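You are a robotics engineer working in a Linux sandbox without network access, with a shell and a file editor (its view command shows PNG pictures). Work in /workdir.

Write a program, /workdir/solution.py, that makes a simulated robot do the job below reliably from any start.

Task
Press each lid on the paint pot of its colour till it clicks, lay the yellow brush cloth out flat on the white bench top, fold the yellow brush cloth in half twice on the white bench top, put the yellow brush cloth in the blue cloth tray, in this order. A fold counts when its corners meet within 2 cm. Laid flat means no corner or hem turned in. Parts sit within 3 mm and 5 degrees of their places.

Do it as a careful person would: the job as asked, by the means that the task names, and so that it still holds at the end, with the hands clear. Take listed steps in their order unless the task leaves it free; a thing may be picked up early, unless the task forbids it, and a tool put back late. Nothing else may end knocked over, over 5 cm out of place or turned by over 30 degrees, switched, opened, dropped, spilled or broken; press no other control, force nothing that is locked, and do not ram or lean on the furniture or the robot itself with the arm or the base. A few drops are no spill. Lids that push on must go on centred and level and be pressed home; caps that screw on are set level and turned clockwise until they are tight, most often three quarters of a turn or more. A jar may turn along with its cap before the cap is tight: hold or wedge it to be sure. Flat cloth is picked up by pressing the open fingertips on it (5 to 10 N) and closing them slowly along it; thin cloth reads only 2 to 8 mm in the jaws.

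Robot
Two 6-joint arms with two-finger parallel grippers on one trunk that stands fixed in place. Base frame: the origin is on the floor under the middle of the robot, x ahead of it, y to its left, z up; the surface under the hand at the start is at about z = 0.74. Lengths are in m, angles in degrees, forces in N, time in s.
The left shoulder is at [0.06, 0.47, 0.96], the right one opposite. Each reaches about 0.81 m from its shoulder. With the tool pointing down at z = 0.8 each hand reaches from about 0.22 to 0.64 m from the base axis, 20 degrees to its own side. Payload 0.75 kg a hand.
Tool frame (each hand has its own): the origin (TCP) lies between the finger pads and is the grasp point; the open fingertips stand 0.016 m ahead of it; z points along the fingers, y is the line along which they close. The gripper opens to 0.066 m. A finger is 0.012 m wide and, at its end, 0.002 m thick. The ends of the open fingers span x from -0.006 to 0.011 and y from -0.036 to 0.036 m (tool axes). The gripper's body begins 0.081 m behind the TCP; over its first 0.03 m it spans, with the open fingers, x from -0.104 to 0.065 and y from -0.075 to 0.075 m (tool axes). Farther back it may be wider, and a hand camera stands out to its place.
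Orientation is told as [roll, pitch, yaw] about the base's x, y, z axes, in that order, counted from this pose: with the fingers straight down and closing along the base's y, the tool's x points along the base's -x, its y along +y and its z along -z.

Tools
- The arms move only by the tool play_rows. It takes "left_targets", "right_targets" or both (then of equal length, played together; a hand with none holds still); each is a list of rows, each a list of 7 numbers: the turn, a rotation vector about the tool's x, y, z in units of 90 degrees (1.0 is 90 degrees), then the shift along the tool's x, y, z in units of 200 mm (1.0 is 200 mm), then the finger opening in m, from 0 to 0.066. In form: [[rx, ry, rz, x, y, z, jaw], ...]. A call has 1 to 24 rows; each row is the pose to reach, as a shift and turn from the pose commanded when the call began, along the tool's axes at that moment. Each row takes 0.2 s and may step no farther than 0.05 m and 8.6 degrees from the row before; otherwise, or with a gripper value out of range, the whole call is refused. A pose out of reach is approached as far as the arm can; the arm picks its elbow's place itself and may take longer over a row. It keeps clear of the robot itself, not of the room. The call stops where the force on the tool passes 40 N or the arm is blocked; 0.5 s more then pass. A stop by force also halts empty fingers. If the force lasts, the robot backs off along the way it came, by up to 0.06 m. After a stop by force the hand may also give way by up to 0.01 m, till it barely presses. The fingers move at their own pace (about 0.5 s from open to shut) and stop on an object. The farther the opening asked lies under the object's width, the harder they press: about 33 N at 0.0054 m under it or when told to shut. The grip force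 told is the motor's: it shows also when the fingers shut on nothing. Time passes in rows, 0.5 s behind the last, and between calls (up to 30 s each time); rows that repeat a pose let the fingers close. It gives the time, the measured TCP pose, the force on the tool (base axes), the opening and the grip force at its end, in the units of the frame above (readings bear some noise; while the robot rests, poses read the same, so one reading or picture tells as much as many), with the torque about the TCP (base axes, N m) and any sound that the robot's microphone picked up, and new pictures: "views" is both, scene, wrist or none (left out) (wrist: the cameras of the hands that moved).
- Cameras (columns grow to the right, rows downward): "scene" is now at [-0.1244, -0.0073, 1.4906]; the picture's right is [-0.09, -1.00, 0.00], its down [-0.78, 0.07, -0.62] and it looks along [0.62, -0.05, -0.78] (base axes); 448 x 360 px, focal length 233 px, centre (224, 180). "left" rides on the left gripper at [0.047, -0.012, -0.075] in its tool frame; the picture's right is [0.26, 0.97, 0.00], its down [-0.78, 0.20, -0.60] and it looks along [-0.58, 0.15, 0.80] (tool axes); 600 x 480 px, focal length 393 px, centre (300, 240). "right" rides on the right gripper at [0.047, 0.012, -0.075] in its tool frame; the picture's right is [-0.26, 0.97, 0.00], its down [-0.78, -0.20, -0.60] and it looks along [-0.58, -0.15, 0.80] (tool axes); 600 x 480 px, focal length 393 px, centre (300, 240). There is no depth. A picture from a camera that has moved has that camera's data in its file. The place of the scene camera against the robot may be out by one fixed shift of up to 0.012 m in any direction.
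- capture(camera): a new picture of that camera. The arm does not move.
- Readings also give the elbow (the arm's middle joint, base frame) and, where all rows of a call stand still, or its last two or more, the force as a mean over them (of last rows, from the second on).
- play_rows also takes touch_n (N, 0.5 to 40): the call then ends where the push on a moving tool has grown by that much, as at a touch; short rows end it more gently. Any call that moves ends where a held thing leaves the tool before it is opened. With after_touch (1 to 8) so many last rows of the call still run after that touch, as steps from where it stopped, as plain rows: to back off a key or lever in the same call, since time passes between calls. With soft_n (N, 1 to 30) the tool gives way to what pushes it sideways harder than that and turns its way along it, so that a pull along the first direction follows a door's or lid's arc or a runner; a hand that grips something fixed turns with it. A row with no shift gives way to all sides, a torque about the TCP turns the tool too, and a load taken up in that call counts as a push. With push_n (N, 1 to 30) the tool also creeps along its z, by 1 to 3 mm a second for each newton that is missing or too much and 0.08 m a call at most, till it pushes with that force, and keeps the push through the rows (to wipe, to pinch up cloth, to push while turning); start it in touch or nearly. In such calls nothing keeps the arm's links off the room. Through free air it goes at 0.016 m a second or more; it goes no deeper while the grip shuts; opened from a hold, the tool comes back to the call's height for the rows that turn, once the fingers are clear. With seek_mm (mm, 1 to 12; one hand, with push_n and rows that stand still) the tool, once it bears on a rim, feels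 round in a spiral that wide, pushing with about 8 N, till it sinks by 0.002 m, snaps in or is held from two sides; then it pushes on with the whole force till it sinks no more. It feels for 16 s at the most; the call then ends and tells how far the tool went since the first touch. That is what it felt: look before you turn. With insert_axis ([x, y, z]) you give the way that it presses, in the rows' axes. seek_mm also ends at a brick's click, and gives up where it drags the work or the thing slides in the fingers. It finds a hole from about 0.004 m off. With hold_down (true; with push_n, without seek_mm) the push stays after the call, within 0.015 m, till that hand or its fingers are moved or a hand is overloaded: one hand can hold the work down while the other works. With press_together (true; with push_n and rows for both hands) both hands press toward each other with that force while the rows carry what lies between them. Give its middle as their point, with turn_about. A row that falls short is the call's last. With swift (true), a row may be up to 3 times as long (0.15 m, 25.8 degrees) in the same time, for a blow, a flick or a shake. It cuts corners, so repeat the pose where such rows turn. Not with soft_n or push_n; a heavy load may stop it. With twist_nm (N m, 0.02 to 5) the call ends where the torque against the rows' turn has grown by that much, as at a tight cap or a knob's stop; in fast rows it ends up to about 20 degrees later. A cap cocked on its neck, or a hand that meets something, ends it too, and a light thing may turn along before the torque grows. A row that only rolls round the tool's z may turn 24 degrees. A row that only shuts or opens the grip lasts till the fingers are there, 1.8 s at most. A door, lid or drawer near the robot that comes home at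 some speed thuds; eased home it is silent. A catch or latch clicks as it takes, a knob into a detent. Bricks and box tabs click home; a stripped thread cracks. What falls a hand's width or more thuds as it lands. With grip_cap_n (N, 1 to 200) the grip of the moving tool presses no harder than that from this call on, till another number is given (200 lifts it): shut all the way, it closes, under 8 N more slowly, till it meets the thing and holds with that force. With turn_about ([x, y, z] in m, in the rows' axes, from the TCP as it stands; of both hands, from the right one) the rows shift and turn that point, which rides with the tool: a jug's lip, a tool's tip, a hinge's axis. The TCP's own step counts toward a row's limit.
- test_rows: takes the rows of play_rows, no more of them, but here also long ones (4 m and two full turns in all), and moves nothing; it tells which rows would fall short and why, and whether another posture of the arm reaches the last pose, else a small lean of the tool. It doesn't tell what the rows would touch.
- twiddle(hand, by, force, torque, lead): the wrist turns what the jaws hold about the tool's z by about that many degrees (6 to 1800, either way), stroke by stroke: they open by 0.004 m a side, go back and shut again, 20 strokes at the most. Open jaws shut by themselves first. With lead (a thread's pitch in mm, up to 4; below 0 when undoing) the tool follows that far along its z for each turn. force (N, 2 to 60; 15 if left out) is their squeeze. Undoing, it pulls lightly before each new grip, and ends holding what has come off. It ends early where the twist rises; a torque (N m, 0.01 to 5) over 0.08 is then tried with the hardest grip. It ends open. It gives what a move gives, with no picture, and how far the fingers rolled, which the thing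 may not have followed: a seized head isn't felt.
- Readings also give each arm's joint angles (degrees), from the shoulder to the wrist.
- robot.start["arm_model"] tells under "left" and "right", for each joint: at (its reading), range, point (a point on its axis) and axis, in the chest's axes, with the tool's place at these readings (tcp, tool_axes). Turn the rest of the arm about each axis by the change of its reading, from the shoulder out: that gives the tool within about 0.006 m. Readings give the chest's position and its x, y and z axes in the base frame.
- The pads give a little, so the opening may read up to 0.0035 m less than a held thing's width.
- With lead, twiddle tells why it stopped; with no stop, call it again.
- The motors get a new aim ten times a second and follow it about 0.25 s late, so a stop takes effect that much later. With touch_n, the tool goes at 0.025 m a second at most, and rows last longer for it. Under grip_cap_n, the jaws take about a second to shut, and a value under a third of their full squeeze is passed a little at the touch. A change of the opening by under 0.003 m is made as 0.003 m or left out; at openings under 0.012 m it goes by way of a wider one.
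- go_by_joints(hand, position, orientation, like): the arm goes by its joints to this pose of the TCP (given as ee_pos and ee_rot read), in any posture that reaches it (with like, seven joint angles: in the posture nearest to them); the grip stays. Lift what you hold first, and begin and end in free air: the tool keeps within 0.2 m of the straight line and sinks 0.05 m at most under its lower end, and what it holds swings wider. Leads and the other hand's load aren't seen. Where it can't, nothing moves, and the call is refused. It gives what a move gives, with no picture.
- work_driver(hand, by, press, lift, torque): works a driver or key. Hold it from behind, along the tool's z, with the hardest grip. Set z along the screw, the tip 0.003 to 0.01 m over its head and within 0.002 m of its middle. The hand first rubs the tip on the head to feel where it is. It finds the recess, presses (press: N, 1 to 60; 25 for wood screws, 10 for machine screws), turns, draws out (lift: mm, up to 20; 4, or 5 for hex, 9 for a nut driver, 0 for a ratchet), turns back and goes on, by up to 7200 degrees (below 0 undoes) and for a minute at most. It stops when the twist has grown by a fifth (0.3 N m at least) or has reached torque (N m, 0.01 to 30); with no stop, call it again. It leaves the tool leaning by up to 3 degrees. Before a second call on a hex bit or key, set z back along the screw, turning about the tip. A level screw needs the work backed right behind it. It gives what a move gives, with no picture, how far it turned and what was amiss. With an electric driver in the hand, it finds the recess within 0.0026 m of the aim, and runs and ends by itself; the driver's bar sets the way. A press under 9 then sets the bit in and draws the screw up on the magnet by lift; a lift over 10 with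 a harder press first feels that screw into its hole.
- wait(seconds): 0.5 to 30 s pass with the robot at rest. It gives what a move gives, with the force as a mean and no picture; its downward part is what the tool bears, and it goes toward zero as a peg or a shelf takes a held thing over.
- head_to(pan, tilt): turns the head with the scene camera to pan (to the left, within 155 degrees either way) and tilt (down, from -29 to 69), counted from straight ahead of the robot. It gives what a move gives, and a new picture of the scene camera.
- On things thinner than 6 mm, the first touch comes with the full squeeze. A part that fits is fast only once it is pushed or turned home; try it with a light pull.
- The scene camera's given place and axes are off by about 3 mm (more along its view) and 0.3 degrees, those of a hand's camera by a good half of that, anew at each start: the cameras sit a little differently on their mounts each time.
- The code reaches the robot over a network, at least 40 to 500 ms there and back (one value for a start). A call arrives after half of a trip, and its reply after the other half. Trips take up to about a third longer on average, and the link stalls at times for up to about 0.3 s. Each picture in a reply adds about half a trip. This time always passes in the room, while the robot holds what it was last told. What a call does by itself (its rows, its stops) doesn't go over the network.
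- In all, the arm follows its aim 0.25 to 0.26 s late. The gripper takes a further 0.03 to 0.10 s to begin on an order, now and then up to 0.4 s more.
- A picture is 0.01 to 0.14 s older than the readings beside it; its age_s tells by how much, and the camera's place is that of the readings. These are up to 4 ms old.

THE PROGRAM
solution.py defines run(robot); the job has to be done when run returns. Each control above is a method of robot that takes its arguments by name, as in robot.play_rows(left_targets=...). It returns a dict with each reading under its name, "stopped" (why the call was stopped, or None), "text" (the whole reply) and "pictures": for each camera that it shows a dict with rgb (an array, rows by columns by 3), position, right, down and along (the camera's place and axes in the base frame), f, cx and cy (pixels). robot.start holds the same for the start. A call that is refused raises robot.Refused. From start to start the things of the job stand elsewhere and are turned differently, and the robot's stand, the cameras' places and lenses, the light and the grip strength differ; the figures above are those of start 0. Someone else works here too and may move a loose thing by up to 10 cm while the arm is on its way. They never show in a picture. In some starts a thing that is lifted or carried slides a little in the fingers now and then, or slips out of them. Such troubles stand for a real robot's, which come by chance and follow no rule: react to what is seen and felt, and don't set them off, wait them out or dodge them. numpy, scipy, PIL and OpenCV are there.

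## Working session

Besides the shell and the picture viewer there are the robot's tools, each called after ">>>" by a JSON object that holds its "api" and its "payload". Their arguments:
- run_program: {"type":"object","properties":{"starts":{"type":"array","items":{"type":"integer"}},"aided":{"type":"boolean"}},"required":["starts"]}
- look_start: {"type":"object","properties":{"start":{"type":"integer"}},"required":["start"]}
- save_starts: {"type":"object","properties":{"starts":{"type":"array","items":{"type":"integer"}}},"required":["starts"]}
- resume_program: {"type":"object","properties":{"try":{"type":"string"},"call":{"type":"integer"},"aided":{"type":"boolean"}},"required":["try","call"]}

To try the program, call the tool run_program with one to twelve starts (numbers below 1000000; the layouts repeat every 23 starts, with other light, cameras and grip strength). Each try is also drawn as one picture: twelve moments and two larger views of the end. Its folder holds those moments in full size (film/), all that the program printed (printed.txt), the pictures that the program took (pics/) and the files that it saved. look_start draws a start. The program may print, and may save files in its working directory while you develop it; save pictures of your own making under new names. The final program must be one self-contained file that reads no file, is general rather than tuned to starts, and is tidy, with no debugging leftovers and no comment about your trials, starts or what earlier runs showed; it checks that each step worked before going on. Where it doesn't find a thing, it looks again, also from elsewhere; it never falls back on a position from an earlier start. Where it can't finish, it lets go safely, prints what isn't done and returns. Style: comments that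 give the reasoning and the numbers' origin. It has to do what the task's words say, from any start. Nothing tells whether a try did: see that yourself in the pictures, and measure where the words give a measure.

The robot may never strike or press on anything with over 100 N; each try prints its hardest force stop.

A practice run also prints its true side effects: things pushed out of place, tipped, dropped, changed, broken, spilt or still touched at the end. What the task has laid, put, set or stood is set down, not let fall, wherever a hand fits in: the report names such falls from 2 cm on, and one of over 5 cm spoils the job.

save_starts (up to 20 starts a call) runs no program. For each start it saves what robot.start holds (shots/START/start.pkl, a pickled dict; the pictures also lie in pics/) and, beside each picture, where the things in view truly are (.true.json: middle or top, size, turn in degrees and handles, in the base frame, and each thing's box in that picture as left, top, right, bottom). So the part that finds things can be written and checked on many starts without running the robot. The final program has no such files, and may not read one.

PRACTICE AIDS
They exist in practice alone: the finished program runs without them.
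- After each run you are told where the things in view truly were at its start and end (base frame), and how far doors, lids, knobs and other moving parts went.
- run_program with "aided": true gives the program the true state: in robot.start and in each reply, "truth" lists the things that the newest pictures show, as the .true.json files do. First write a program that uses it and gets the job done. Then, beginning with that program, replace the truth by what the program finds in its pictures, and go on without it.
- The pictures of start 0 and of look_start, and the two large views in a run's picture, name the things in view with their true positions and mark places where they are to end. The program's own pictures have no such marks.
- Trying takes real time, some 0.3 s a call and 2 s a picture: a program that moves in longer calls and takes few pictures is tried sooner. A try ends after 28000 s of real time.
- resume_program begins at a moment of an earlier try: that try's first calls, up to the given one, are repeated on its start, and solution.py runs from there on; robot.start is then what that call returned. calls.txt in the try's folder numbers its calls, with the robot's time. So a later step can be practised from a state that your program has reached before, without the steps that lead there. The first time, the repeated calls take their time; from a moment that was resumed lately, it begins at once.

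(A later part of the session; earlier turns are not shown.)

View /workdir/dev/a.png

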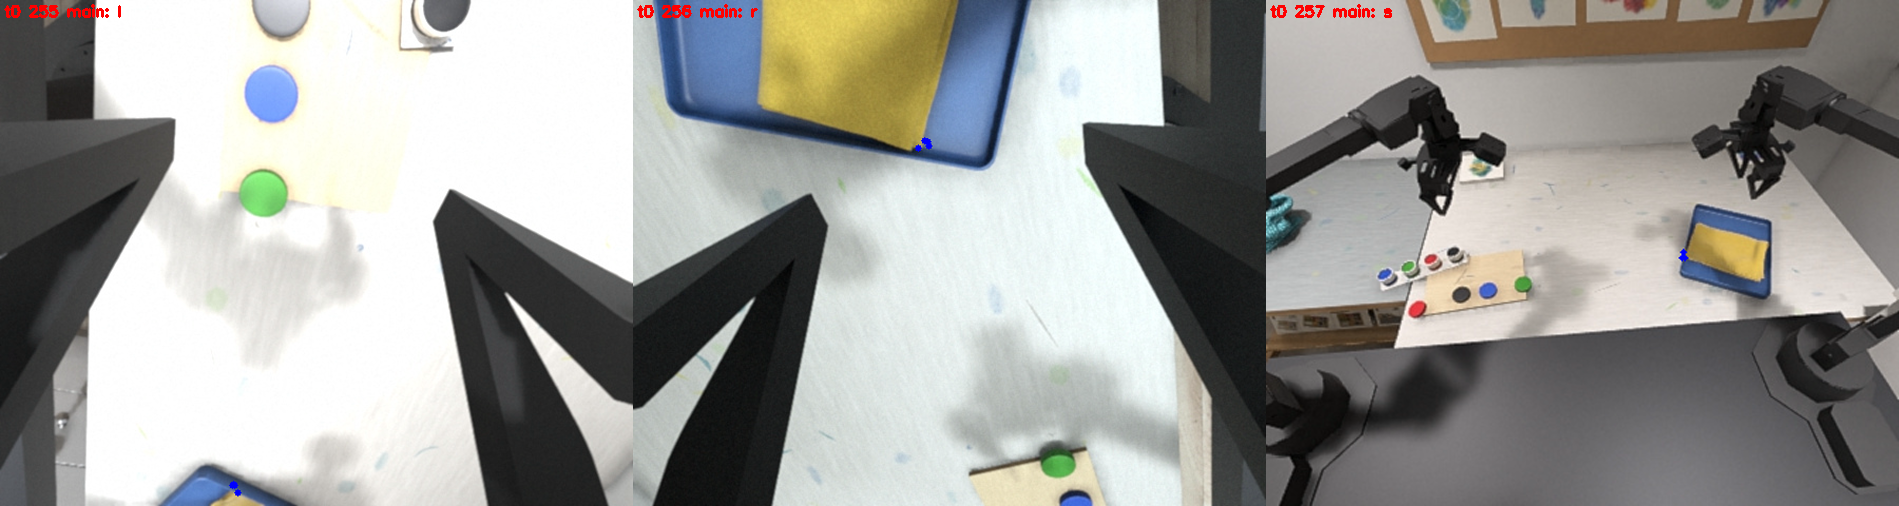

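```bash
cd /workdir; RE="PICK|HUNG|SETBACK|VARIANT|OUT (spread|flatten|lay|smooth)" N=105 dev/sm 042 0 1 5 11 12 15 | sed -E 's/ d \[.*//; s/SETBACK/SB/' | head -150
```

```text
== 0
29 44s spread: share 0.19 [170 143] yaw 5 gaps 1 35 16 0 open 0.22
36 72s PICK 0 share 0.19 w 2.2
77 171s HUNG 0.125 apart 0.250 w [1.1, 3.5] open 0.1
166 374s HUNG 0.282 apart 0.251 w [1.6, 1.4] open 0.07
180 401s spread:lay_out share 0.94 [401 288] yaw 1 gaps 11 5 1 3 open 0.99
199 448s VARIANT 6 K 0.02 S 0.004
279 593s SB the corners of a fold don't meet check_fold<passes<_run_code<_run_module_as_main
343 704s spread:put_down share 0.26 [207 158] yaw -11 gaps 6 19 4 12 open 0.26
349 728s PICK None share 0.26 w 8.9
413 873s HUNG 0.271 apart 0.253 w [1.9, 2.2] open 0.1
427 900s spread:lay_out share 0.93 [388 290] yaw -1 gaps 6 2 1 6 open 0.97
456 966s spread:draw_back share 0.99 [413 295] yaw -1 gaps 8 2 6 3 FLAT open 1
456 966s VARIANT 6 K 0.035 S 0.009
609 1231s spread:put_down share 0.27 [208 160] yaw -15 gaps 7 9 6 17 open 0.27
615 1250s PICK None share 0.27 w 4.6
== 1
30 47s spread: share 0.19 [170 137] yaw 13 gaps 14 18 30 0 open 0.21
41 88s PICK 0 share 0.19 w 2.3
83 186s HUNG 0.248 apart 0.235 w [1.6, 3] open 0.07
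108 248s SB a pose is out of reach swing<leave_to<hand_over<hold_diagonal<hold_open
128 278s spread:put_down share 0.23 [187 169] yaw 11 gaps 22 6 15 49 open 0.26
135 304s PICK 0 share 0.23 w 3.9
156 354s SB a pose is out of reach swing<leave_to<hand_over<hold_diagonal<hold_open
176 385s spread:put_down share 0.21 [227 115] yaw 14 gaps 36 22 13 1 open 0.24
181 407s PICK None share 0.21 w 3.9
246 549s HUNG 0.000 apart 0.163 w [1.8, 3.2] open 0.14
271 611s SB a pose is out of reach swing<leave_to<hand_over<hold_diagonal<hold_open
291 641s spread:put_down share 0.22 [228 116] yaw 6 gaps 3 29 11 4 open 0.26
298 665s PICK 1 share 0.22 w 4.1
316 704s SB the cloth hangs too low take_tail<take_tail<hold_diagonal<hold_open<spread
337 738s spread:put_down share 0.19 [180 135] yaw -50 gaps 19 17 12 13 open 0.22
354 786s PICK 0 share 0.19 w 3.0
396 889s SB a pose is out of reach swing<leave_to<hand_over<hold_diagonal<hold_open
416 919s spread:put_down share 0.20 [229 133] yaw 20 gaps 24 44 30 1 open 0.25
424 941s PICK 0 share 0.20 w 7.4
445 988s SB a pose is out of reach swing<leave_to<hand_over<hold_diagonal<hold_open
465 1018s spread:put_down share 0.23 [263 122] yaw 5 gaps 62 16 5 10 open 0.27
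470 1040s PICK None share 0.23 w 2.1
491 1091s SB a pose is out of reach swing<leave_to<hand_over<hold_diagonal<hold_open
511 1121s spread:put_down share 0.15 [156 125] yaw -11 gaps 19 13 27 1 open 0.19
== 5
17 21s spread: share 0.21 [173 160] yaw 13 gaps 4 18 16 43 open 0.23
24 46s PICK 0 share 0.21 w 2.2
46 99s SB a pose is out of reach swing<leave_to<hand_over<hold_diagonal<hold_open
66 130s spread:put_down share 0.24 [208 153] yaw -17 gaps 1 2 33 10 open 0.27
73 151s PICK 0 share 0.24 w 3.3
94 201s SB a pose is out of reach swing<leave_to<hand_over<hold_diagonal<hold_open
114 232s spread:put_down share 0.21 [251 108] yaw -1 gaps 23 4 19 12 open 0.26
121 257s PICK None share 0.21 w 5.2
196 419s HUNG 0.274 apart 0.209 w [1.9, 2.6] open 0.1
210 447s spread:lay_out share 0.81 [377 261] yaw -2 gaps 22 1 8 8 open 0.83
234 513s SB the cloth isn't in the fingers still_held<take_near_end<spread<_run_code<_run_module_as_
257 551s spread:put_down share 0.19 [215 125] yaw 41 gaps 13 29 8 24 open 0.23
263 575s PICK 1 share 0.19 w 5.2
329 726s HUNG 0.251 apart 0.231 w [1.9, 2.6] open 0.08
354 790s SB a pose is out of reach swing<leave_to<hand_over<hold_diagonal<hold_open
374 820s spread:put_down share 0.22 [151 163] yaw -35 gaps 23 4 6 1 open 0.25
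380 844s PICK 0 share 0.22 w 3.3
407 904s SB a pose is out of reach swing<leave_to<hand_over<hold_diagonal<hold_open
427 936s spread:put_down share 0.23 [201 152] yaw 18 gaps 15 25 35 10 open 0.26
435 959s PICK 0 share 0.23 w 3.0
498 1105s HUNG 0.278 apart 0.252 w [1.9, 2.2] open 0.07
512 1133s spread:lay_out share 0.93 [391 291] yaw -2 gaps 24 4 1 29 open 0.95
== 11
69 100s spread: share 0.22 [187 159] yaw 13 gaps 4 18 18 46 open 0.24
75 120s PICK 0 share 0.22 w 2.0
130 241s HUNG 0.266 apart 0.224 w [1.4, 2.7] open 0.07
144 267s spread:lay_out share 0.87 [364 291] yaw -2 gaps 16 1 8 5 open 0.88
162 308s VARIANT 11 K 0.02 S 0.009
245 454s SB the corners of a fold don't meet check_fold<passes<_run_code<_run_module_as_main
245 454s SB bad fold 2 _run_code<_run_module_as_main
262 476s spread:put_down share 0.25 [148 211] yaw -2 gaps 4 3 5 11 open 0.26
268 493s PICK None share 0.25 w 9.9
289 539s SB a pose is out of reach swing<leave_to<hand_over<hold_diagonal<hold_open
309 567s spread:put_down share 0.23 [248 112] yaw -15 gaps 15 13 4 1 open 0.27
324 613s PICK None share 0.23 w 2.0
372 716s SB a pose is out of reach swing<leave_to<hand_over<hold_diagonal<hold_open
392 746s spread:put_down share 0.17 [176 126] yaw 42 gaps 38 5 0 10 open 0.21
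398 770s PICK 1 share 0.17 w 5.1
419 818s SB a pose is out of reach swing<leave_to<hand_over<hold_diagonal<hold_open
439 847s spread:put_down share 0.19 [221 104] yaw -21 gaps 3 7 35 2 open 0.23
446 871s PICK 0 share 0.19 w 6.5
467 923s SB a pose is out of reach swing<leave_to<hand_over<hold_diagonal<hold_open
487 952s spread:put_down share 0.19 [196 141] yaw 14 gaps 50 10 11 26 open 0.23
493 970s PICK 0 share 0.19 w 7.5
536 1068s HUNG 0.009 apart 0.224 w [1.4, 2] open 0.1
561 1128s SB a pose is out of reach swing<leave_to<hand_over<hold_diagonal<hold_open
581 1157s spread:put_down share 0.24 [208 131] yaw 22 gaps 9 17 14 13 open 0.28
586 1179s PICK None share 0.24 w 4.8
== 12
81 137s spread: share 0.26 [203 168] yaw 11 gaps 1 26 16 38 open 0.27
87 162s PICK 0 share 0.26 w 1.5
128 262s HUNG 0.128 apart 0.223 w [1.5, 3.1] open 0.08
237 516s HUNG 0.006 apart 0.236 w [1.5, 1.8] open 0.1
283 626s HUNG 0.000 apart 0.226 w [1.8, 2.6] open 0.1
352 791s HUNG 0.232 apart 0.245 w [1.8, 2.2] open 0.09
357 807s SB the cloth doesn't hang open hold_open<spread<_run_code<_run_module_as_main
376 837s spread:put_down share 0.22 [282 106] yaw -9 gaps 34 1 17 35 open 0.27
383 863s PICK 0 share 0.22 w 2.2
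447 1020s HUNG 0.055 apart 0.246 w [1.8, 2.6] open 0.1
== 15
29 41s spread: share 0.23 [188 161] yaw 12 gaps 3 19 19 46 open 0.24
36 61s PICK 0 share 0.23 w 1.8
71 128s SB a pose is out of reach swing<leave_to<hand_over<hold_diagonal<hold_open
91 154s spread:put_down share 0.17 [200 111] yaw 33 gaps 23 25 1 24 open 0.21
98 172s PICK 0 share 0.17 w 4.4
119 217s SB a pose is out of reach swing<leave_to<hand_over<hold_diagonal<hold_open
139 244s spread:put_down share 0.22 [225 116] yaw 11 gaps 38 20 1 11 open 0.25
144 265s PICK None share 0.22 w 4.7
205 395s HUNG 0.137 apart 0.220 w [1.6, 2.1] open 0.1
230 454s SB a pose is out of reach swing<leave_to<hand_over<hold_diagonal<hold_open
250 480s spread:put_down share 0.23 [293 108] yaw -0 gaps 12 35 17 6 open 0.27
255 497s PICK 1 share 0.23 w 3.4
276 541s SB a pose is out of reach swing<leave_to<hand_over<hold_diagonal<hold_open
296 568s spread:put_down share 0.22 [246 117] yaw 5 gaps 15 10 27 41 open 0.25
301 586s PICK 0 share 0.22 w 2.3
322 635s SB a pose is out of reach swing<leave_to<hand_over<hold_diagonal<hold_open
342 662s spread:put_down share 0.16 [209 105] yaw 24 gaps 7 9 1 24 open 0.2
347 678s PICK 0 share 0.16 w 6.8
368 724s SB a pose is out of reach swing<leave_to<hand_over<hold_diagonal<hold_open
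388 751s spread:put_down share 0.20 [214 98] yaw -11 gaps 10 0 20 3 open 0.24
397 773s PICK None share 0.20 w 4.2
486 940s HUNG 0.274 apart 0.267 w [1.8, 1.8] open 0.09
500 965s spread:lay_out share 0.92 [379 295] yaw 1 gaps 10 6 2 2 open 0.92
518 1007s VARIANT 14 K 0.035 S 0.004
```

```bash
cd /workdir; cat src/60_unfold.py src/70_flat.py
```

```text
# ---------------------------------------------------------------- from a heap to the corners of a short side

TAIL_LEVEL = 0.89                      # a level hand at this height clears the pots
HANG = np.array([0.45, -0.03, 1.37])   # both hands reach under this, and the cloth hangs free
DIAGONAL = 0.41                        # opposite corners hang 0.43 m or more apart, neighbours 0.39 at most
# Ways to offer the jaws to a hanging corner. They grip only over the last 2.5 cm of the fingers.
OFFERS = ((0, 0.016, 0.025), (40, 0.014, 0.033), (0, 0.006, 0.038), (-30, 0.014, 0.033))


def corner_grips(arm, tip, inward):
    """The poses that close along a corner's diagonal, the outer finger on its very tip."""
    point = tip + (OPEN / 2 + 0.004) * inward
    outward = arm.outward(point)
    yaw = outward + wrap(bearing(inward) + 90 - outward, 180)
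    return grips(arm, point, yaw + np.array([0, 15, -15, 30, -30]))


def pick_up(rig, outline, room, tip_number):
    """Pinch the heap at one of its sharpest tips, which mostly are corners of the cloth. Layers that were
    folded together hang together, though; without a `tip_number` the top one alone is pinched, lightly
    and well inside. Returns the arm that holds it."""
    inner = outline.points[np.argsort(-outline.depth)[:2000:200]]
    places = [(point - OPEN / 2 * way, way) for point in inner for way in (outline.ahead, outline.across)]
    force, raised = 4.0, LAYER * min(1 / outline.share - 1, 3)
    if tip_number is not None:
        places, force, raised = outline.tips()[tip_number:2] + places, 7.0, 0.0
    holds = ((arm, pose) for tip, inward in places for arm in (rig.arms if tip[1] > 0.03 else rig.arms[::-1])
             for pose in itertools.islice(corner_grips(arm, tip, inward), 1)
             if room.is_clear(pose[0] + np.outer(np.linspace(-0.035, 0.035, 5), pose[1][:, 1])))
    for arm, (position, axes) in itertools.islice(holds, 4):
        park(rig, rig.other(arm))
        pinch(rig, {arm: (position + raised * UP, axes)}, force)
        if holding(arm):
            return arm
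    raise Setback("the cloth can't be pinched up")


def sight_tail(rig, arm):
    """The line from this hand's camera to the lowest cloth that shows, or None; and whether
    the cloth ends there, rather than behind a finger or at the picture's edge."""
    picture = rig.look(arm)
    pixels = np.argwhere(largest(cloth_pixels(picture)[0]))[:, ::-1]
    if len(pixels) < 300:
        return None, False
    rays = unit(picture.rays(pixels))
    lowest = rays[:, 2] < rays[:, 2].min() + 0.004
    u, v = pixels[lowest].mean(0).round().astype(int)
    covered = grow(np.pad(picture.hidden(), 1, constant_values=1), 5)[v + 1, u + 1]
    return (picture.position, unit(rays[lowest].mean(0))), not covered


def tail_view(arm, tail, aside):
    """The pose from which the camera, under the fingers, is level with `tail`."""
    aside *= -arm.sign
    return tail - 0.19 * heading(arm.outward(tail) + aside), facing(arm, tail, 68, aside)


def meeting_point(lines, top):
    """Where the lines of sight meet; if they don't tell, straight under `top`."""
    across = [np.eye(3) - np.outer(ray, ray) for _, ray in lines] + [0.002 * np.diag([1, 1, 0])]
    through = [origin for origin, _ in lines] + [top]
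    return np.linalg.solve(sum(across), sum(a @ p for a, p in zip(across, through)))


def hang(rig, arm, height):
    position = at_height(HANG, height)
    rig.go(arm, position, facing(arm, position), speed=0.2)
    still_held(arm)


def find_tail(rig, holder, aside):
    """Bring the lowest point of the cloth that hangs from `holder` level with the other hand's
    camera, and sight it from two sides."""
    arm = rig.other(holder)
    for _ in range(5):
        line = sight_tail(rig, arm)[0]
        if line is None:   # a short tail hangs above the picture
            hang(rig, holder, max(holder.position[2] - 0.13, 1.02))
            continue
        tail = meeting_point([line], holder.position)
        hang(rig, holder, np.clip(holder.position[2] + TAIL_LEVEL - tail[2], 1.02, HANG[2]))
        lines = []
        for angle in (0, aside) if aside else (28, 0):
            rig.go(arm, *tail_view(arm, at_height(tail, TAIL_LEVEL), angle))
            line, whole = sight_tail(rig, arm)
            lines += [line] * whole
        if len(lines) == 2:
            return meeting_point(lines, holder.position)
    raise Setback("the hanging cloth isn't seen")


def take_tail(rig, holder, aside, within, overlap):
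    """With the other hand, grip the lowest point of the cloth that hangs from `holder`: `within` behind
    the fingertips and `overlap` past them. Returns how far that point is from the holder's fingertips."""
    arm, tail = rig.other(holder), find_tail(rig, holder, aside)
    length = norm(tail - holder.position)
    if tail[2] < TAIL_LEVEL - 0.04:
        raise Setback("the cloth hangs too low")
    # Fingers that come from the side push the cloth away, so it is lowered in between them.
    way = heading(arm.outward(tail) - arm.sign * aside)
    under = tail - 0.022 * UP + within * way
    rig.move({arm: [Way(under - 0.12 * way, facing(arm, tail, 80, -arm.sign * aside), OPEN), Way(under)]})
    rig.shift(holder, -(0.022 + overlap) * UP, speed=0.1)
    rig.go(arm, jaw=0.0)
    return length


def side_by_side(rig, holder, length, lane):
    """Bring up the hand that has just taken the tail, with slack in the cloth."""
    arm, half = rig.other(holder), np.clip(0.35 * length, 0.045, 0.105)
    places = {hand: np.array([HANG[0], lane + hand.sign * half, 1.03]) for hand in rig.arms}
    rig.move({arm: [Way(places[arm], facing(arm, places[arm], 80))],
              holder: [Way(places[holder] + half * UP, facing(holder, places[holder]))]}, 0.2)
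    return places


def leave_to(rig, arm):
    """Let go with the other hand, and hang the cloth up."""
    other = rig.other(arm)
    still_held(arm)
    rig.go(other, jaw=OPEN)
    rig.go(other, [0.36, 0.3 * other.sign, 1.2], tool_axes(), speed=0.2)
    if arm.aimed[0][2] < 1.1:   # still level, as it took the tail
        rig.swing(arm, arm.aimed[0] + 0.15 * UP, facing(arm, arm.aimed[0], 20))
    hang(rig, arm, HANG[2])
    park(rig, other)


def hand_over(rig, holder, length, lane):
    """Leave the cloth to the hand that has taken its tail."""
    arm = rig.other(holder)
    places = side_by_side(rig, holder, length, lane)
    if length > 0.27:
        # Cloth that falls on the pots snags there, so it is let go of high up, if it is
        # long enough for the other hand to turn its fingers down first.
        rig.swing(arm, places[arm] + 0.12 * UP, facing(arm, places[arm], 20))
        rig.move({hand: [Way(places[hand] + 0.3 * UP, facing(hand, places[hand]))] for hand in rig.arms}, 0.2)
    leave_to(rig, arm)


def jolt(rig, arm):
    """Shake loose the layers that cling to each other."""
    top = arm.aimed[0]
    rig.move({arm: [Way(top + offset) for offset in (-0.14 * UP, 0 * UP) * 3]}, speed=0.7, swift=True)
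    still_held(arm)


def hold_diagonal(rig, holder, lane):
    """From a hold anywhere on the cloth to two opposite corners: the lowest point of a hanging
    cloth is a corner, and the lowest under a corner is the opposite one. Returns their distance."""
    rig.rise(holder, 1.0)
    hang(rig, holder, HANG[2])
    # The first hold may be on an edge, from which the cloth hangs almost as long as from a corner.
    for enough in [DIAGONAL + 0.03] + [DIAGONAL] * 5:
        arm = rig.other(holder)
        jolt(rig, holder)
        view = tail_view(arm, at_height(HANG, TAIL_LEVEL + 0.025), 0)
        rig.swing(arm, *view)   # the wrist has to bend the other way, which it can only by its joints
        rig.wait()
        for aside, within, overlap in OFFERS:
            length = take_tail(rig, holder, aside, within, overlap)
            if holding(arm, 0.0006):
                break
            rig.move({arm: [Way(jaw=OPEN), Way(*tail_view(arm, arm.aimed[0] + 0.04 * UP, aside)), Way(*view)]})
            rig.shift(holder, 0.05 * UP)
        else:
            raise Setback("the hanging corner escapes the fingers")
        if length > enough:
            places = side_by_side(rig, holder, length, lane)
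            rig.swing(arm, places[arm] + 0.12 * UP, facing(arm, places[arm], 20))
            still_held(*rig.arms)
            return length
        hand_over(rig, holder, length, lane)
        holder = arm
    raise Setback("no two opposite corners were found")


def shake(rig, middle, apart, give):
    slack, taut = (middle, abreast(rig, apart - give, 25)), (middle, abreast(rig, apart, 25))
    lead(rig, taut)
    lead(rig, slack, taut, slack, taut, speed=0.7, swift=True)
    still_held(*rig.arms)


def lay_flaps(rig, length, lane):
    """The other two corners hang from the stretched diagonal as flaps. Trail them onto the bench.
    Returns the tip of the left one, which shares a short side with the left hand, and the way into it."""
    taut = abreast(rig, length)
    for _ in range(3):
        shake(rig, [0.4, lane, 1.06], length + 0.005, 0.2)
        lead(rig, ([0.28, lane, 1.01], taut), ([0.52, lane, 0.84], taut))
        still_held(*rig.arms)
        points = spots(largest(cloth_plan([rig.look()])[0]))
        # By the cloth's proportions it lies 0.085 m left of the middle and trails by 0.1 m or more.
        flap = points[(abs(points[:, 1] - lane - 0.085) < 0.055) & (points[:, 0] < 0.5)]
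        if len(flap) > 500:
            return tip_of(flap, -AHEAD)
    raise Setback("the cloth's free corners don't hang down")


def hold_short_side(rig, length, lane):
    """From the diagonal to the two ends of a short side."""
    tip, inward = lay_flaps(rig, length, lane)
    arm = rig.right
    # The corner that is let go of goes away from the flap, so as not to fall on it.
    rig.shift(arm, 0.06 * AHEAD + 0.06 * LEFT - 0.02 * UP)
    lift_off(rig, arm, jaw=OPEN)
    rig.go(rig.left, axes=side_on(rig.left, 35))
    for _ in range(3):
        position, axes = first(corner_grips(arm, tip, inward))
        rig.travel(arm, position - 0.15 * axes[:, 2] + 0.05 * axes[:, 0], axes, OVER_ALL, OPEN)
        points = spots(cloth_plan([rig.look(arm)])[0])
        points = points[norm(points - tip) < 0.08]
        if len(points) < 100:
            raise Setback("a corner isn't where it was")
        tip, inward = tip_of(points, -inward)
        pinch(rig, {arm: first(corner_grips(arm, tip, inward))})
        if holding(arm, 0.0006):
            break
    still_held(*rig.arms)


# ---------------------------------------------------------------- laying the cloth flat

BENCH_EDGE = 0.21   # x of the bench's front edge
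NEAR_EDGE = 0.272   # where the cloth's near edge is laid
HELD_UP = 0.4       # x at which it is held up


def stretch(rig, middle):
    """Draw the hands apart till the cloth between them is taut; the soft wrists then give by
    about 3 mm for each newton. Returns their distance."""
    for apart in np.arange(0.18, SHORT, 0.025):
        lead(rig, (middle, abreast(rig, apart, 25)), speed=0.2)
        span = norm(rig.left.position - rig.right.position)
        if span < apart - 0.008:
            break
    return span + 0.01


def hold_up(rig, lane):
    """Lift the held side till the cloth hangs free, and shake down what lies over it. Returns the hands' distance."""
    lead(rig, ([HELD_UP, lane, 0.98], abreast(rig, 0.18, 25)), speed=0.2)
    apart = stretch(rig, [HELD_UP, lane, 1.2])
    shake(rig, [HELD_UP, lane, 1.2], apart + 0.01, 0.11)
    return apart


def hanging_width(rig, lane):
    """The least width of the cloth that is held up, between 0.1 and 0.33 m under the hands."""
    rig.wait(1)
    picture = rig.look()
    ys, zs = np.meshgrid(lane + np.arange(-0.25, 0.25, 0.002), np.arange(0.87, 1.1, 0.01))
    pixels = picture.pixels(np.dstack([np.full_like(ys, HELD_UP), ys, zs])).astype(np.float32)
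    cloth = cv2.remap(largest(cloth_pixels(picture)[0]).astype(np.float32), pixels, None, cv2.INTER_LINEAR)
    return cloth.sum(1).min() * 0.002


def hold_open(rig, holder, lane):
    """From any hold to the whole sheet hanging by a short side. Returns the hands' distance.
    A corner that is held twisted wraps 4 cm or more of its side round, and a wrong hold leaves
    the sheet short or pointed. Then the search begins anew from the right hand's corner."""
    for _ in range(4):
        hold_short_side(rig, hold_diagonal(rig, holder, lane), lane)
        apart = hold_up(rig, lane)
        if hanging_width(rig, lane) > SHORT - 0.035:
            return apart
        lead(rig, ([HANG[0], lane, 1.32], abreast(rig, 0.2, 25)), speed=0.2)
        holder = rig.right
        leave_to(rig, holder)
    raise Setback("the cloth doesn't hang open")


def lay_out(rig, apart, lane):
    """Lay the hanging cloth from far to near, and let go of it at the bench's edge."""
    stance = abreast(rig, apart)
    lay(rig, stance, [0.675, lane], [0.27, lane], LONG - 0.05)
    lead(rig, ([0.232, lane, BENCH_Z + 0.02], turned(stance, turn(np.radians(28) * LEFT))), speed=0.08)
    lift_off(rig, *rig.arms, jaw=OPEN)


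def take_near_end(rig, outline):
    """Pinch the hem at both near corners, the outer finger just on the cloth."""
    along = unit(outline.corner(-1, 1) - outline.corner(-1, -1))
    inward = np.cross(along, UP)
    points = {arm: outline.corner(-1, arm.sign) + (OPEN / 2 + 0.003) * inward - arm.sign * 0.014 * along
              for arm in rig.arms}
    deeper = max(0.0, ROBOT_FRONT + 0.078 - min(point[0] for point in points.values()))
    pinch(rig, {arm: grip_along(arm, points[arm] + deeper * inward, inward) for arm in rig.arms})
    still_held(*rig.arms)


def across_at(outline, x):
    """For each side, points of the cloth at this x, from its edge to its middle."""
    ys = outline.points[(abs(outline.points[:, 0] - x) < PLAN.step) & (outline.depth > 0.02), 1]
    if not len(ys):
        raise Setback("the cloth doesn't reach the bench's edge")
    return {1: np.linspace([x, ys.max(), 0], [x, ys.mean() + 0.06, 0], 4),
            -1: np.linspace([x, ys.min(), 0], [x, ys.mean() - 0.06, 0], 4)}


def hang_over_edge(rig, outline, room):
    """Slide the near end over the bench's edge, where it hangs out straight. Two thirds of the
    cloth's length stay on top and hold it there. Returns how far it was moved."""
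    far = min(outline.corner(1, side)[0] for side in (1, -1))
    total = max(far - (BENCH_EDGE + 2 / 3 * LONG), 0.0)
    count, moved = int(np.ceil(total / 0.1)), 0.0
    for _ in range(count):   # a longer piece would ruck up ahead of the fingers
        step = total / count
        points = across_at(outline, BENCH_EDGE + 0.02 + step + moved)
        drag(rig, {arm: stroke(arm, room, [(point + (farther - moved) * AHEAD, point + (farther - moved - step) * AHEAD)
                                           for farther in (0, 0.025, 0.05) for point in points[arm.sign]])
                   for arm in rig.arms})
        moved += step
    return moved


def draw_back(rig, outline, room, moved):
    """Draw the cloth by its far corners to its place in the lane."""
    tips, lane = {side: outline.corner(1, side) - moved * AHEAD for side in (1, -1)}, room.lane
    along = unit(tips[1] - tips[-1])
    half = min(norm(tips[1] - tips[-1]), SHORT) / 2 + 0.009   # the soft arms then keep the far hem taut
    places = [*itertools.product((0.025, 0.05, 0.08), (0.03, 0.045, 0.06, 0.08, 0.1)), (0.025, 0.15), (0.025, 0.2)]
    drag(rig, {arm: stroke(arm, room, [(tips[arm.sign] + back * np.cross(UP, along) - arm.sign * inset * along,
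                                        np.array([NEAR_EDGE + LONG - back, lane + arm.sign * (half - inset), 0]))
                                       for inset, back in places])
               for arm in rig.arms})


def is_ready(outline, lane):
    """Whether it lies flat, and in its place in the lane."""
    off = outline.points.mean(0)[:2] - [NEAR_EDGE + LONG / 2, lane]
    room_for_hands = min(outline.corner(-1, side)[0] for side in (1, -1)) > ROBOT_FRONT + 0.072
    return outline.is_flat() and abs(outline.yaw) < 8 and norm(off) < 0.035 and room_for_hands


def straighten(rig, outline, room):
    """Hang the rumpled near end over the edge and draw it back; once more if it alone is still at fault."""
    for _ in range(2):
        draw_back(rig, outline, room, hang_over_edge(rig, outline, room))
        outline = look_at_cloth(rig, room.lane)
        if outline.is_flat() or not outline.whole_end(1):
            break
    return outline


def spread(rig, room, attempt, layered):
    """One go at laying the cloth flat from however it lies. Returns its outline.

    Laid down by a short side, the trailing end comes out straight and the held end rumpled; that one is
    then straightened over the bench's edge. A corner that was held twisted leaves a flap along the side;
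    for that the cloth is taken by its near end and laid again. Creases that outlast this call for a new start."""
    lane = room.lane
    outline = look_at_cloth(rig, lane)
    if not outline.is_flat() or attempt % 3 == 2:
        holder = pick_up(rig, outline, room, None if layered or attempt % 4 == 2 else int(attempt % 4 == 3))
        apart = hold_open(rig, holder, lane)
        for relays_left in (1, 0):
            lay_out(rig, apart, lane)
            outline = look_at_cloth(rig, lane)
            if outline.share < 0.72:   # a flap this wide doesn't hang out
                break
            outline = straighten(rig, outline, room)
            if outline.is_flat() or not relays_left or outline.width(-1) < SHORT - 0.04:
                break
            take_near_end(rig, outline)
            apart = hold_up(rig, lane)
    for _ in range(2):
        if outline.is_flat() and not is_ready(outline, lane):
            draw_back(rig, outline, room, 0.0)
            outline = look_at_cloth(rig, lane)
    if not is_ready(outline, lane):
        raise Setback("the cloth doesn't lie flat")
    return outline
```

```bash
cd /workdir; cp -r src dev/src_ctx16a; cat dev/ed.py; cat > /tmp/e.py <<'E'
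import sys; sys.path.insert(0,'/workdir/dev')
from ed import *
f='80_fold'
E
grep -n "def joint_plan" -B2 -A16 src/50_see.py; grep -n "def park" -A10 src/*.py; cat dev/t4.py; sed -n 1,40p src/50_see.py
```

```text
def sub(f,a,b):
    s=open(f).read(); assert s.count(a)==1,(f,a,s.count(a)); open(f,'w').write(s.replace(a,b))
def between(f,a,b,new):
    s=open(f).read(); i=s.index(a); j=s.index(b,i) if b else len(s); open(f,'w').write(s[:i]+new+s[j:])
49-
50-
51:def joint_plan(pictures, scene):
52-    """The hands' pictures give the outline. The coarser scene picture, shifted to agree with them, fills
53-    in what they don't see, and slopes that are bleached from where they look."""
54-    (cloth, seen), rough = cloth_plan(pictures), largest(cloth_plan([scene])[0])
55-    if (cloth & rough).any():
56-        shift = np.argwhere(largest(cloth)).mean(0) - np.argwhere(rough & seen).mean(0)
57-        rough = ndimage.shift(rough, shift.clip(-12, 12).round(), order=0)
58-    pale = cloth_plan(pictures, lead=0.1)[0]
59-    return cloth | (rough & ~seen) | (pale & grow(shrink(pale & ~cloth, 1), 2) & grow(rough, 2))
60-
61-
62-def spots(mask):
63-    return PLAN.points(np.argwhere(mask)[:, ::-1])
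64-
65-
66-def way_in(points, tip):
67-    return unit(points[norm(points - tip) < 0.05].mean(0) - tip)
src/20_calib.py:104:def park(rig, arm):
src/20_calib.py-105-    """Take an empty hand up and back to its own side, out of the way of the other and of the cameras."""
src/20_calib.py-106-    place = np.array([0.32, 0.42 * arm.sign, 1.02])
src/20_calib.py-107-    if norm(arm.aimed[0] - place) > 0.001:
src/20_calib.py-108-        with suppress(Setback):
src/20_calib.py-109-            rig.rise(arm, 0.9)
src/20_calib.py-110-        rig.swing(arm, place, tool_axes())
src/20_calib.py-111-    if arm.jaw < OPEN:
src/20_calib.py-112-        rig.open(arm)
src/20_calib.py-113-
src/20_calib.py-114-
from fake import *
from lay2 import things,rect as trect
import sol,sys,traceback
rig=fake('023_start2')
rig.settle=lambda *a,**k:0
def swing_to(arm,q,h):
    rig.keep_apart({arm:np.linspace(arm.aim,q,20)}); arm.aim=arm.q=q
rig.swing_to=swing_to
worst=[99,9,9]
def play(rows,**k):
    for a,r in rows.items():
        a.command,a.jaw,a.aim,a.push=r[-1]; a.q=a.aim; a.width=.002 if a.jaw==0 else a.jaw
        p=[np.degrees(x[2][4]) for x in r]; worst[0]=min(worst[0],min(np.abs(p)))
        for x in r:
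            p,ax=a.true_pose(x[2]); b=p+BODY@ax.T; worst[2]=min(worst[2],(balls(p,ax)[2:,2]-BALLS[2:,3]).min())
            if not np.all((b[:,0]>ROBOT_FRONT)|(b[:,2]>ROBOT_FRONT_TOP)): print('BODY',a.side,p.round(3)); break
    worst[1]=min(worst[1],gap(rig.left.aimed,rig.right.aimed))
rig.play=play
def filled(corners):
    return cv2.fillPoly(np.zeros(PLAN.shape,np.uint8),[np.round(PLAN.cells(corners)).astype(np.int32)],1)>0
def corners(x0,x1,y,w,yaw=0):
    c=np.array([(x0+x1)/2,y,0]); return np.array([c+i*heading(yaw)*(x1-x0)/2+j*heading(yaw+90)*w/2 for i,j in((1,1),(1,-1),(-1,-1),(-1,1))])
def rect(*a): return Outline(filled(corners(*a)))
def home():
    for a in rig.arms: a.aim=a.q=a.joints_for(np.array([.38,y+a.sign*.3,1.04]),side_on(a,-10)); a.jaw=OPEN
res=[]
def T(name,f):
    home(); worst[:]=99,9,9
    try:
        f()
        if worst[0]<12 or worst[1]<.008 or worst[2]<.783: res.append('%s p%.0f g%.3f b%.3f'%(name,*worst))
    except Setback as e: res.append('%s FAIL %s %s'%(name,str(e)[:22],' '.join('%s:%d'%(x.name,x.lineno) for x in traceback.extract_tb(e.__traceback__)[2:4])))
def shut(*arms):
    for a in arms or rig.arms: a.jaw=0;a.width=.002
S={}
class Pic: pass
rig.look=lambda a=None:(S.setdefault('looks',[]).append(a),Pic())[1]
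sol.box_in=lambda *a:S['tray']
sol.cloth_plan=lambda *a,**k:(S['mask'],None)
def lac(r,l):
    rig.move({arm:[Way(at_height(arm.aimed[0],max(arm.aimed[0][2],.9)),jaw=OPEN)] for arm in rig.arms})
    for arm in sorted(rig.arms,key=lambda arm:-arm.sign*(arm.aimed[0][1]-l)): rig.swing(arm,[.38,l+arm.sign*.3,1.04],side_on(arm,-10))
    return S['next']
sol.look_at_cloth=lac
def tail(r,arm):
    h=r.other(arm); t=h.position-S['L'][0]*UP; return ((arm.position,unit(t-arm.position)),True) if abs(t[2]-.915)<.16 else (None,False)
sol.sight_tail=tail
_tt=sol.take_tail
def tt(*a):
    r=_tt(*a); S['L'].pop(0); return r
sol.take_tail=tt
_ca=sol.far_corners; VIEWS=[]
def ca(r,lane):
    c=_ca(r,lane)
    for a in r.arms:
        p,ax=a.aimed; cam=p+ax@[.047,-.012*a.sign,-.091]; C=ax@np.array([[.26*a.sign,.97,0],[-.78,.2*a.sign,-.6],[-.58,.15*a.sign,.8]]).T
        def px(P): l=(P-cam)@C; return (l[...,:2]/l[...,2:].clip(.001)*393+[300,240]).clip(-3000,3000).astype(np.int32)
        VIEWS.append([px(c[r.other(a)]+d).tolist() for d in ([0,0,0],[.03,0,0],[0,.03,0],[0,-.03,0])])
    return c
sol.far_corners=ca
_sl=Tray.slide
def sl(t,r,m,yaw):
    _sl(t,r,m,yaw); S['tray']=trect(dict(top=t.middle,centre=t.middle,yaw=yaw+90,size=[.23,.29]))
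Tray.slide=sl
for s in map(int,sys.argv[1:]):
    res.clear(); Tt=things(s); t=dict(Tt['cloth tray']); t['size']=[.23,.29]; S['tray']=trect(t); st=Tt['paint pot strip']
    pots={c:Round(POT,np.array(st['centre'])+[0,0,.017]+k*.0595*heading(st['yaw'])) for c,k in zip(COLOURS,(-1.5,-.5,.5,1.5))}
    room=Room(pots,trect(Tt['paint pot board'])[:,1].min()); y=-.05
    def clear():
        sol.measure_lid=lambda r,a,c,g:(look_aslant(r,a,g.top,a.outward(g.top)+np.array([10,40,70,100])),look_aslant(r,a,g.top,a.outward(g.top)-np.array([60,40,90,20])),g)[2]
        def fr(g,*a): g.score=1; return g
        sol.fit_round=fr; sol.centre_round=fr; sol.holds_lid=lambda a:True
        room.clear(rig)
    T('clear',clear); y=room.lane
    for yaw in(-5,0,5):
        S['next']=rect(.27,.48,y,.298); S['mask']=filled(corners(.2,.49,y,.295,yaw))
        T('f1 %d'%yaw,lambda:fold_first(rig,rect(.272,.687,y,.295,yaw),y))
        c=min(room.left-.004,.095)-.112
        for dx in(-.015,0.02):
            T('turn %d %.2f'%(yaw,dx),lambda:turn_half_fold(rig,rect(.268+dx,.48+dx,y+.01,.298,yaw),room))
        for dx,dy in((-.006,0),(.012,-.015)):
            for sol.K_INSET in(.02,.035): T('f2 %d %.2f %.3f'%(yaw,dx,sol.K_INSET),lambda:fold_second(rig,rect(.272+dx,.567+dx,c+dy,.208,yaw+3),y))
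        T('dock %d'%yaw,lambda:dock_tray(rig,rect(.415,.57,c,.21,yaw+6),room))
        T('tray %d'%yaw,lambda:put_in_tray(rig,rect(.49+yaw*.002,.643+yaw*.002,y+.015,.21,yaw),room))
        T('back %d'%yaw,lambda:(room.clear(rig) if yaw<5 else room.restore(rig)))
        if s: continue
        T('lay',lambda:(take_near_end(rig,rect(.272,.687,y,.295,yaw)),lay_out(rig,hold_up(rig,y),y)))
        T('edge',lambda:straighten(rig,rect(.22,.61,y,.295,yaw),room))
    for a in rig.arms*(s==0):
      for L in([.3,.46],[.25,.46],[.2,.46],[.13,.46]):
        S['L']=list(L); T('diag'+a.side[0]+str(L[0]),lambda:(park(rig,rig.other(a)),rig.go(a,[.4,-.05,.8],facing(a,[.4,-.05])),shut(a),hold_diagonal(rig,a,y)))
    if s==0: T('leave',lambda:(take_near_end(rig,rect(.272,.687,y,.295,0)),hold_up(rig,y),lead(rig,([HANG[0],y,1.32],abreast(rig,.2,25)),speed=.2),leave_to(rig,rig.right)))
    for a in rig.arms: T('down1',lambda:(shut(a),put_down(rig,y)))
    T('down2',lambda:(shut(),put_down(rig,y))); T('restore',lambda:room.restore(rig))
    print(s,'lane %.3f left %.3f'%(y,room.left),'strip',room.strip_shift.round(3),*res,sep=' | ')



# ---------------------------------------------------------------- seeing the cloth and the room for it

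PLAN = Grid(0.16, 0.86, -0.8, 0.6, 0.002)
CLOTH_LEVEL = BENCH_Z + 0.002


def is_wood(colours):
    """Blue lies 0.11 to 0.27 under red and green on the board and 0.03 at most on the bench;
    unlike on a green lid, red is about as strong as green."""
    red, green, blue = colours.transpose(2, 0, 1)
    return (np.minimum(red, green) - blue > 0.065 * (red + 0.03)) & (red > 0.9 * green)


def is_blue(colours):
    """Blue leads red by 0.25 of its own strength or more on the tray, and by 0.05 at most on the bench."""
    return colours[..., 2] - colours[..., 0] > 0.17 * (colours.max(-1) + 0.08)


def largest(mask):
    labels, count = ndimage.label(mask)
    return labels == 1 + np.bincount(labels.ravel())[1:].argmax() if count else mask


def cloth_pixels(picture, lead=0.28):
    """Where a picture shows cloth, and where the black robot hides what is behind.
    Red's lead over blue is 0.3 to 0.75 of it on the cloth, and about 0.2 on wood. Green lies
    0.66 to 1 of the way from blue to red on the cloth, 0.6 on wood and 0.5 on cork; it may
    pass red where that is overexposed."""
    red, green, blue = blur(picture.tinted(), 1.0).transpose(2, 0, 1)
    hue = (green - blue) / np.maximum(red - blue, 0.01)
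    yellow = (hue > 0.63) & ((hue < 1.2) | (picture.smooth()[..., 0] > 245))
    cloth = (np.maximum(red, green) - blue > lead * (red + 0.05)) & yellow & (picture.hidden() < 0.5)
    cloth = shrink(grow(shrink(cloth, 1), 3), 2)
    dark = np.maximum(np.maximum(red, green), blue) < 0.2
    return cloth, (picture.hidden() > 0.5) | (grow(shrink(dark, 3), 6) & ~cloth)


def cloth_plan(pictures, level=CLOTH_LEVEL, lead=0.28):
```

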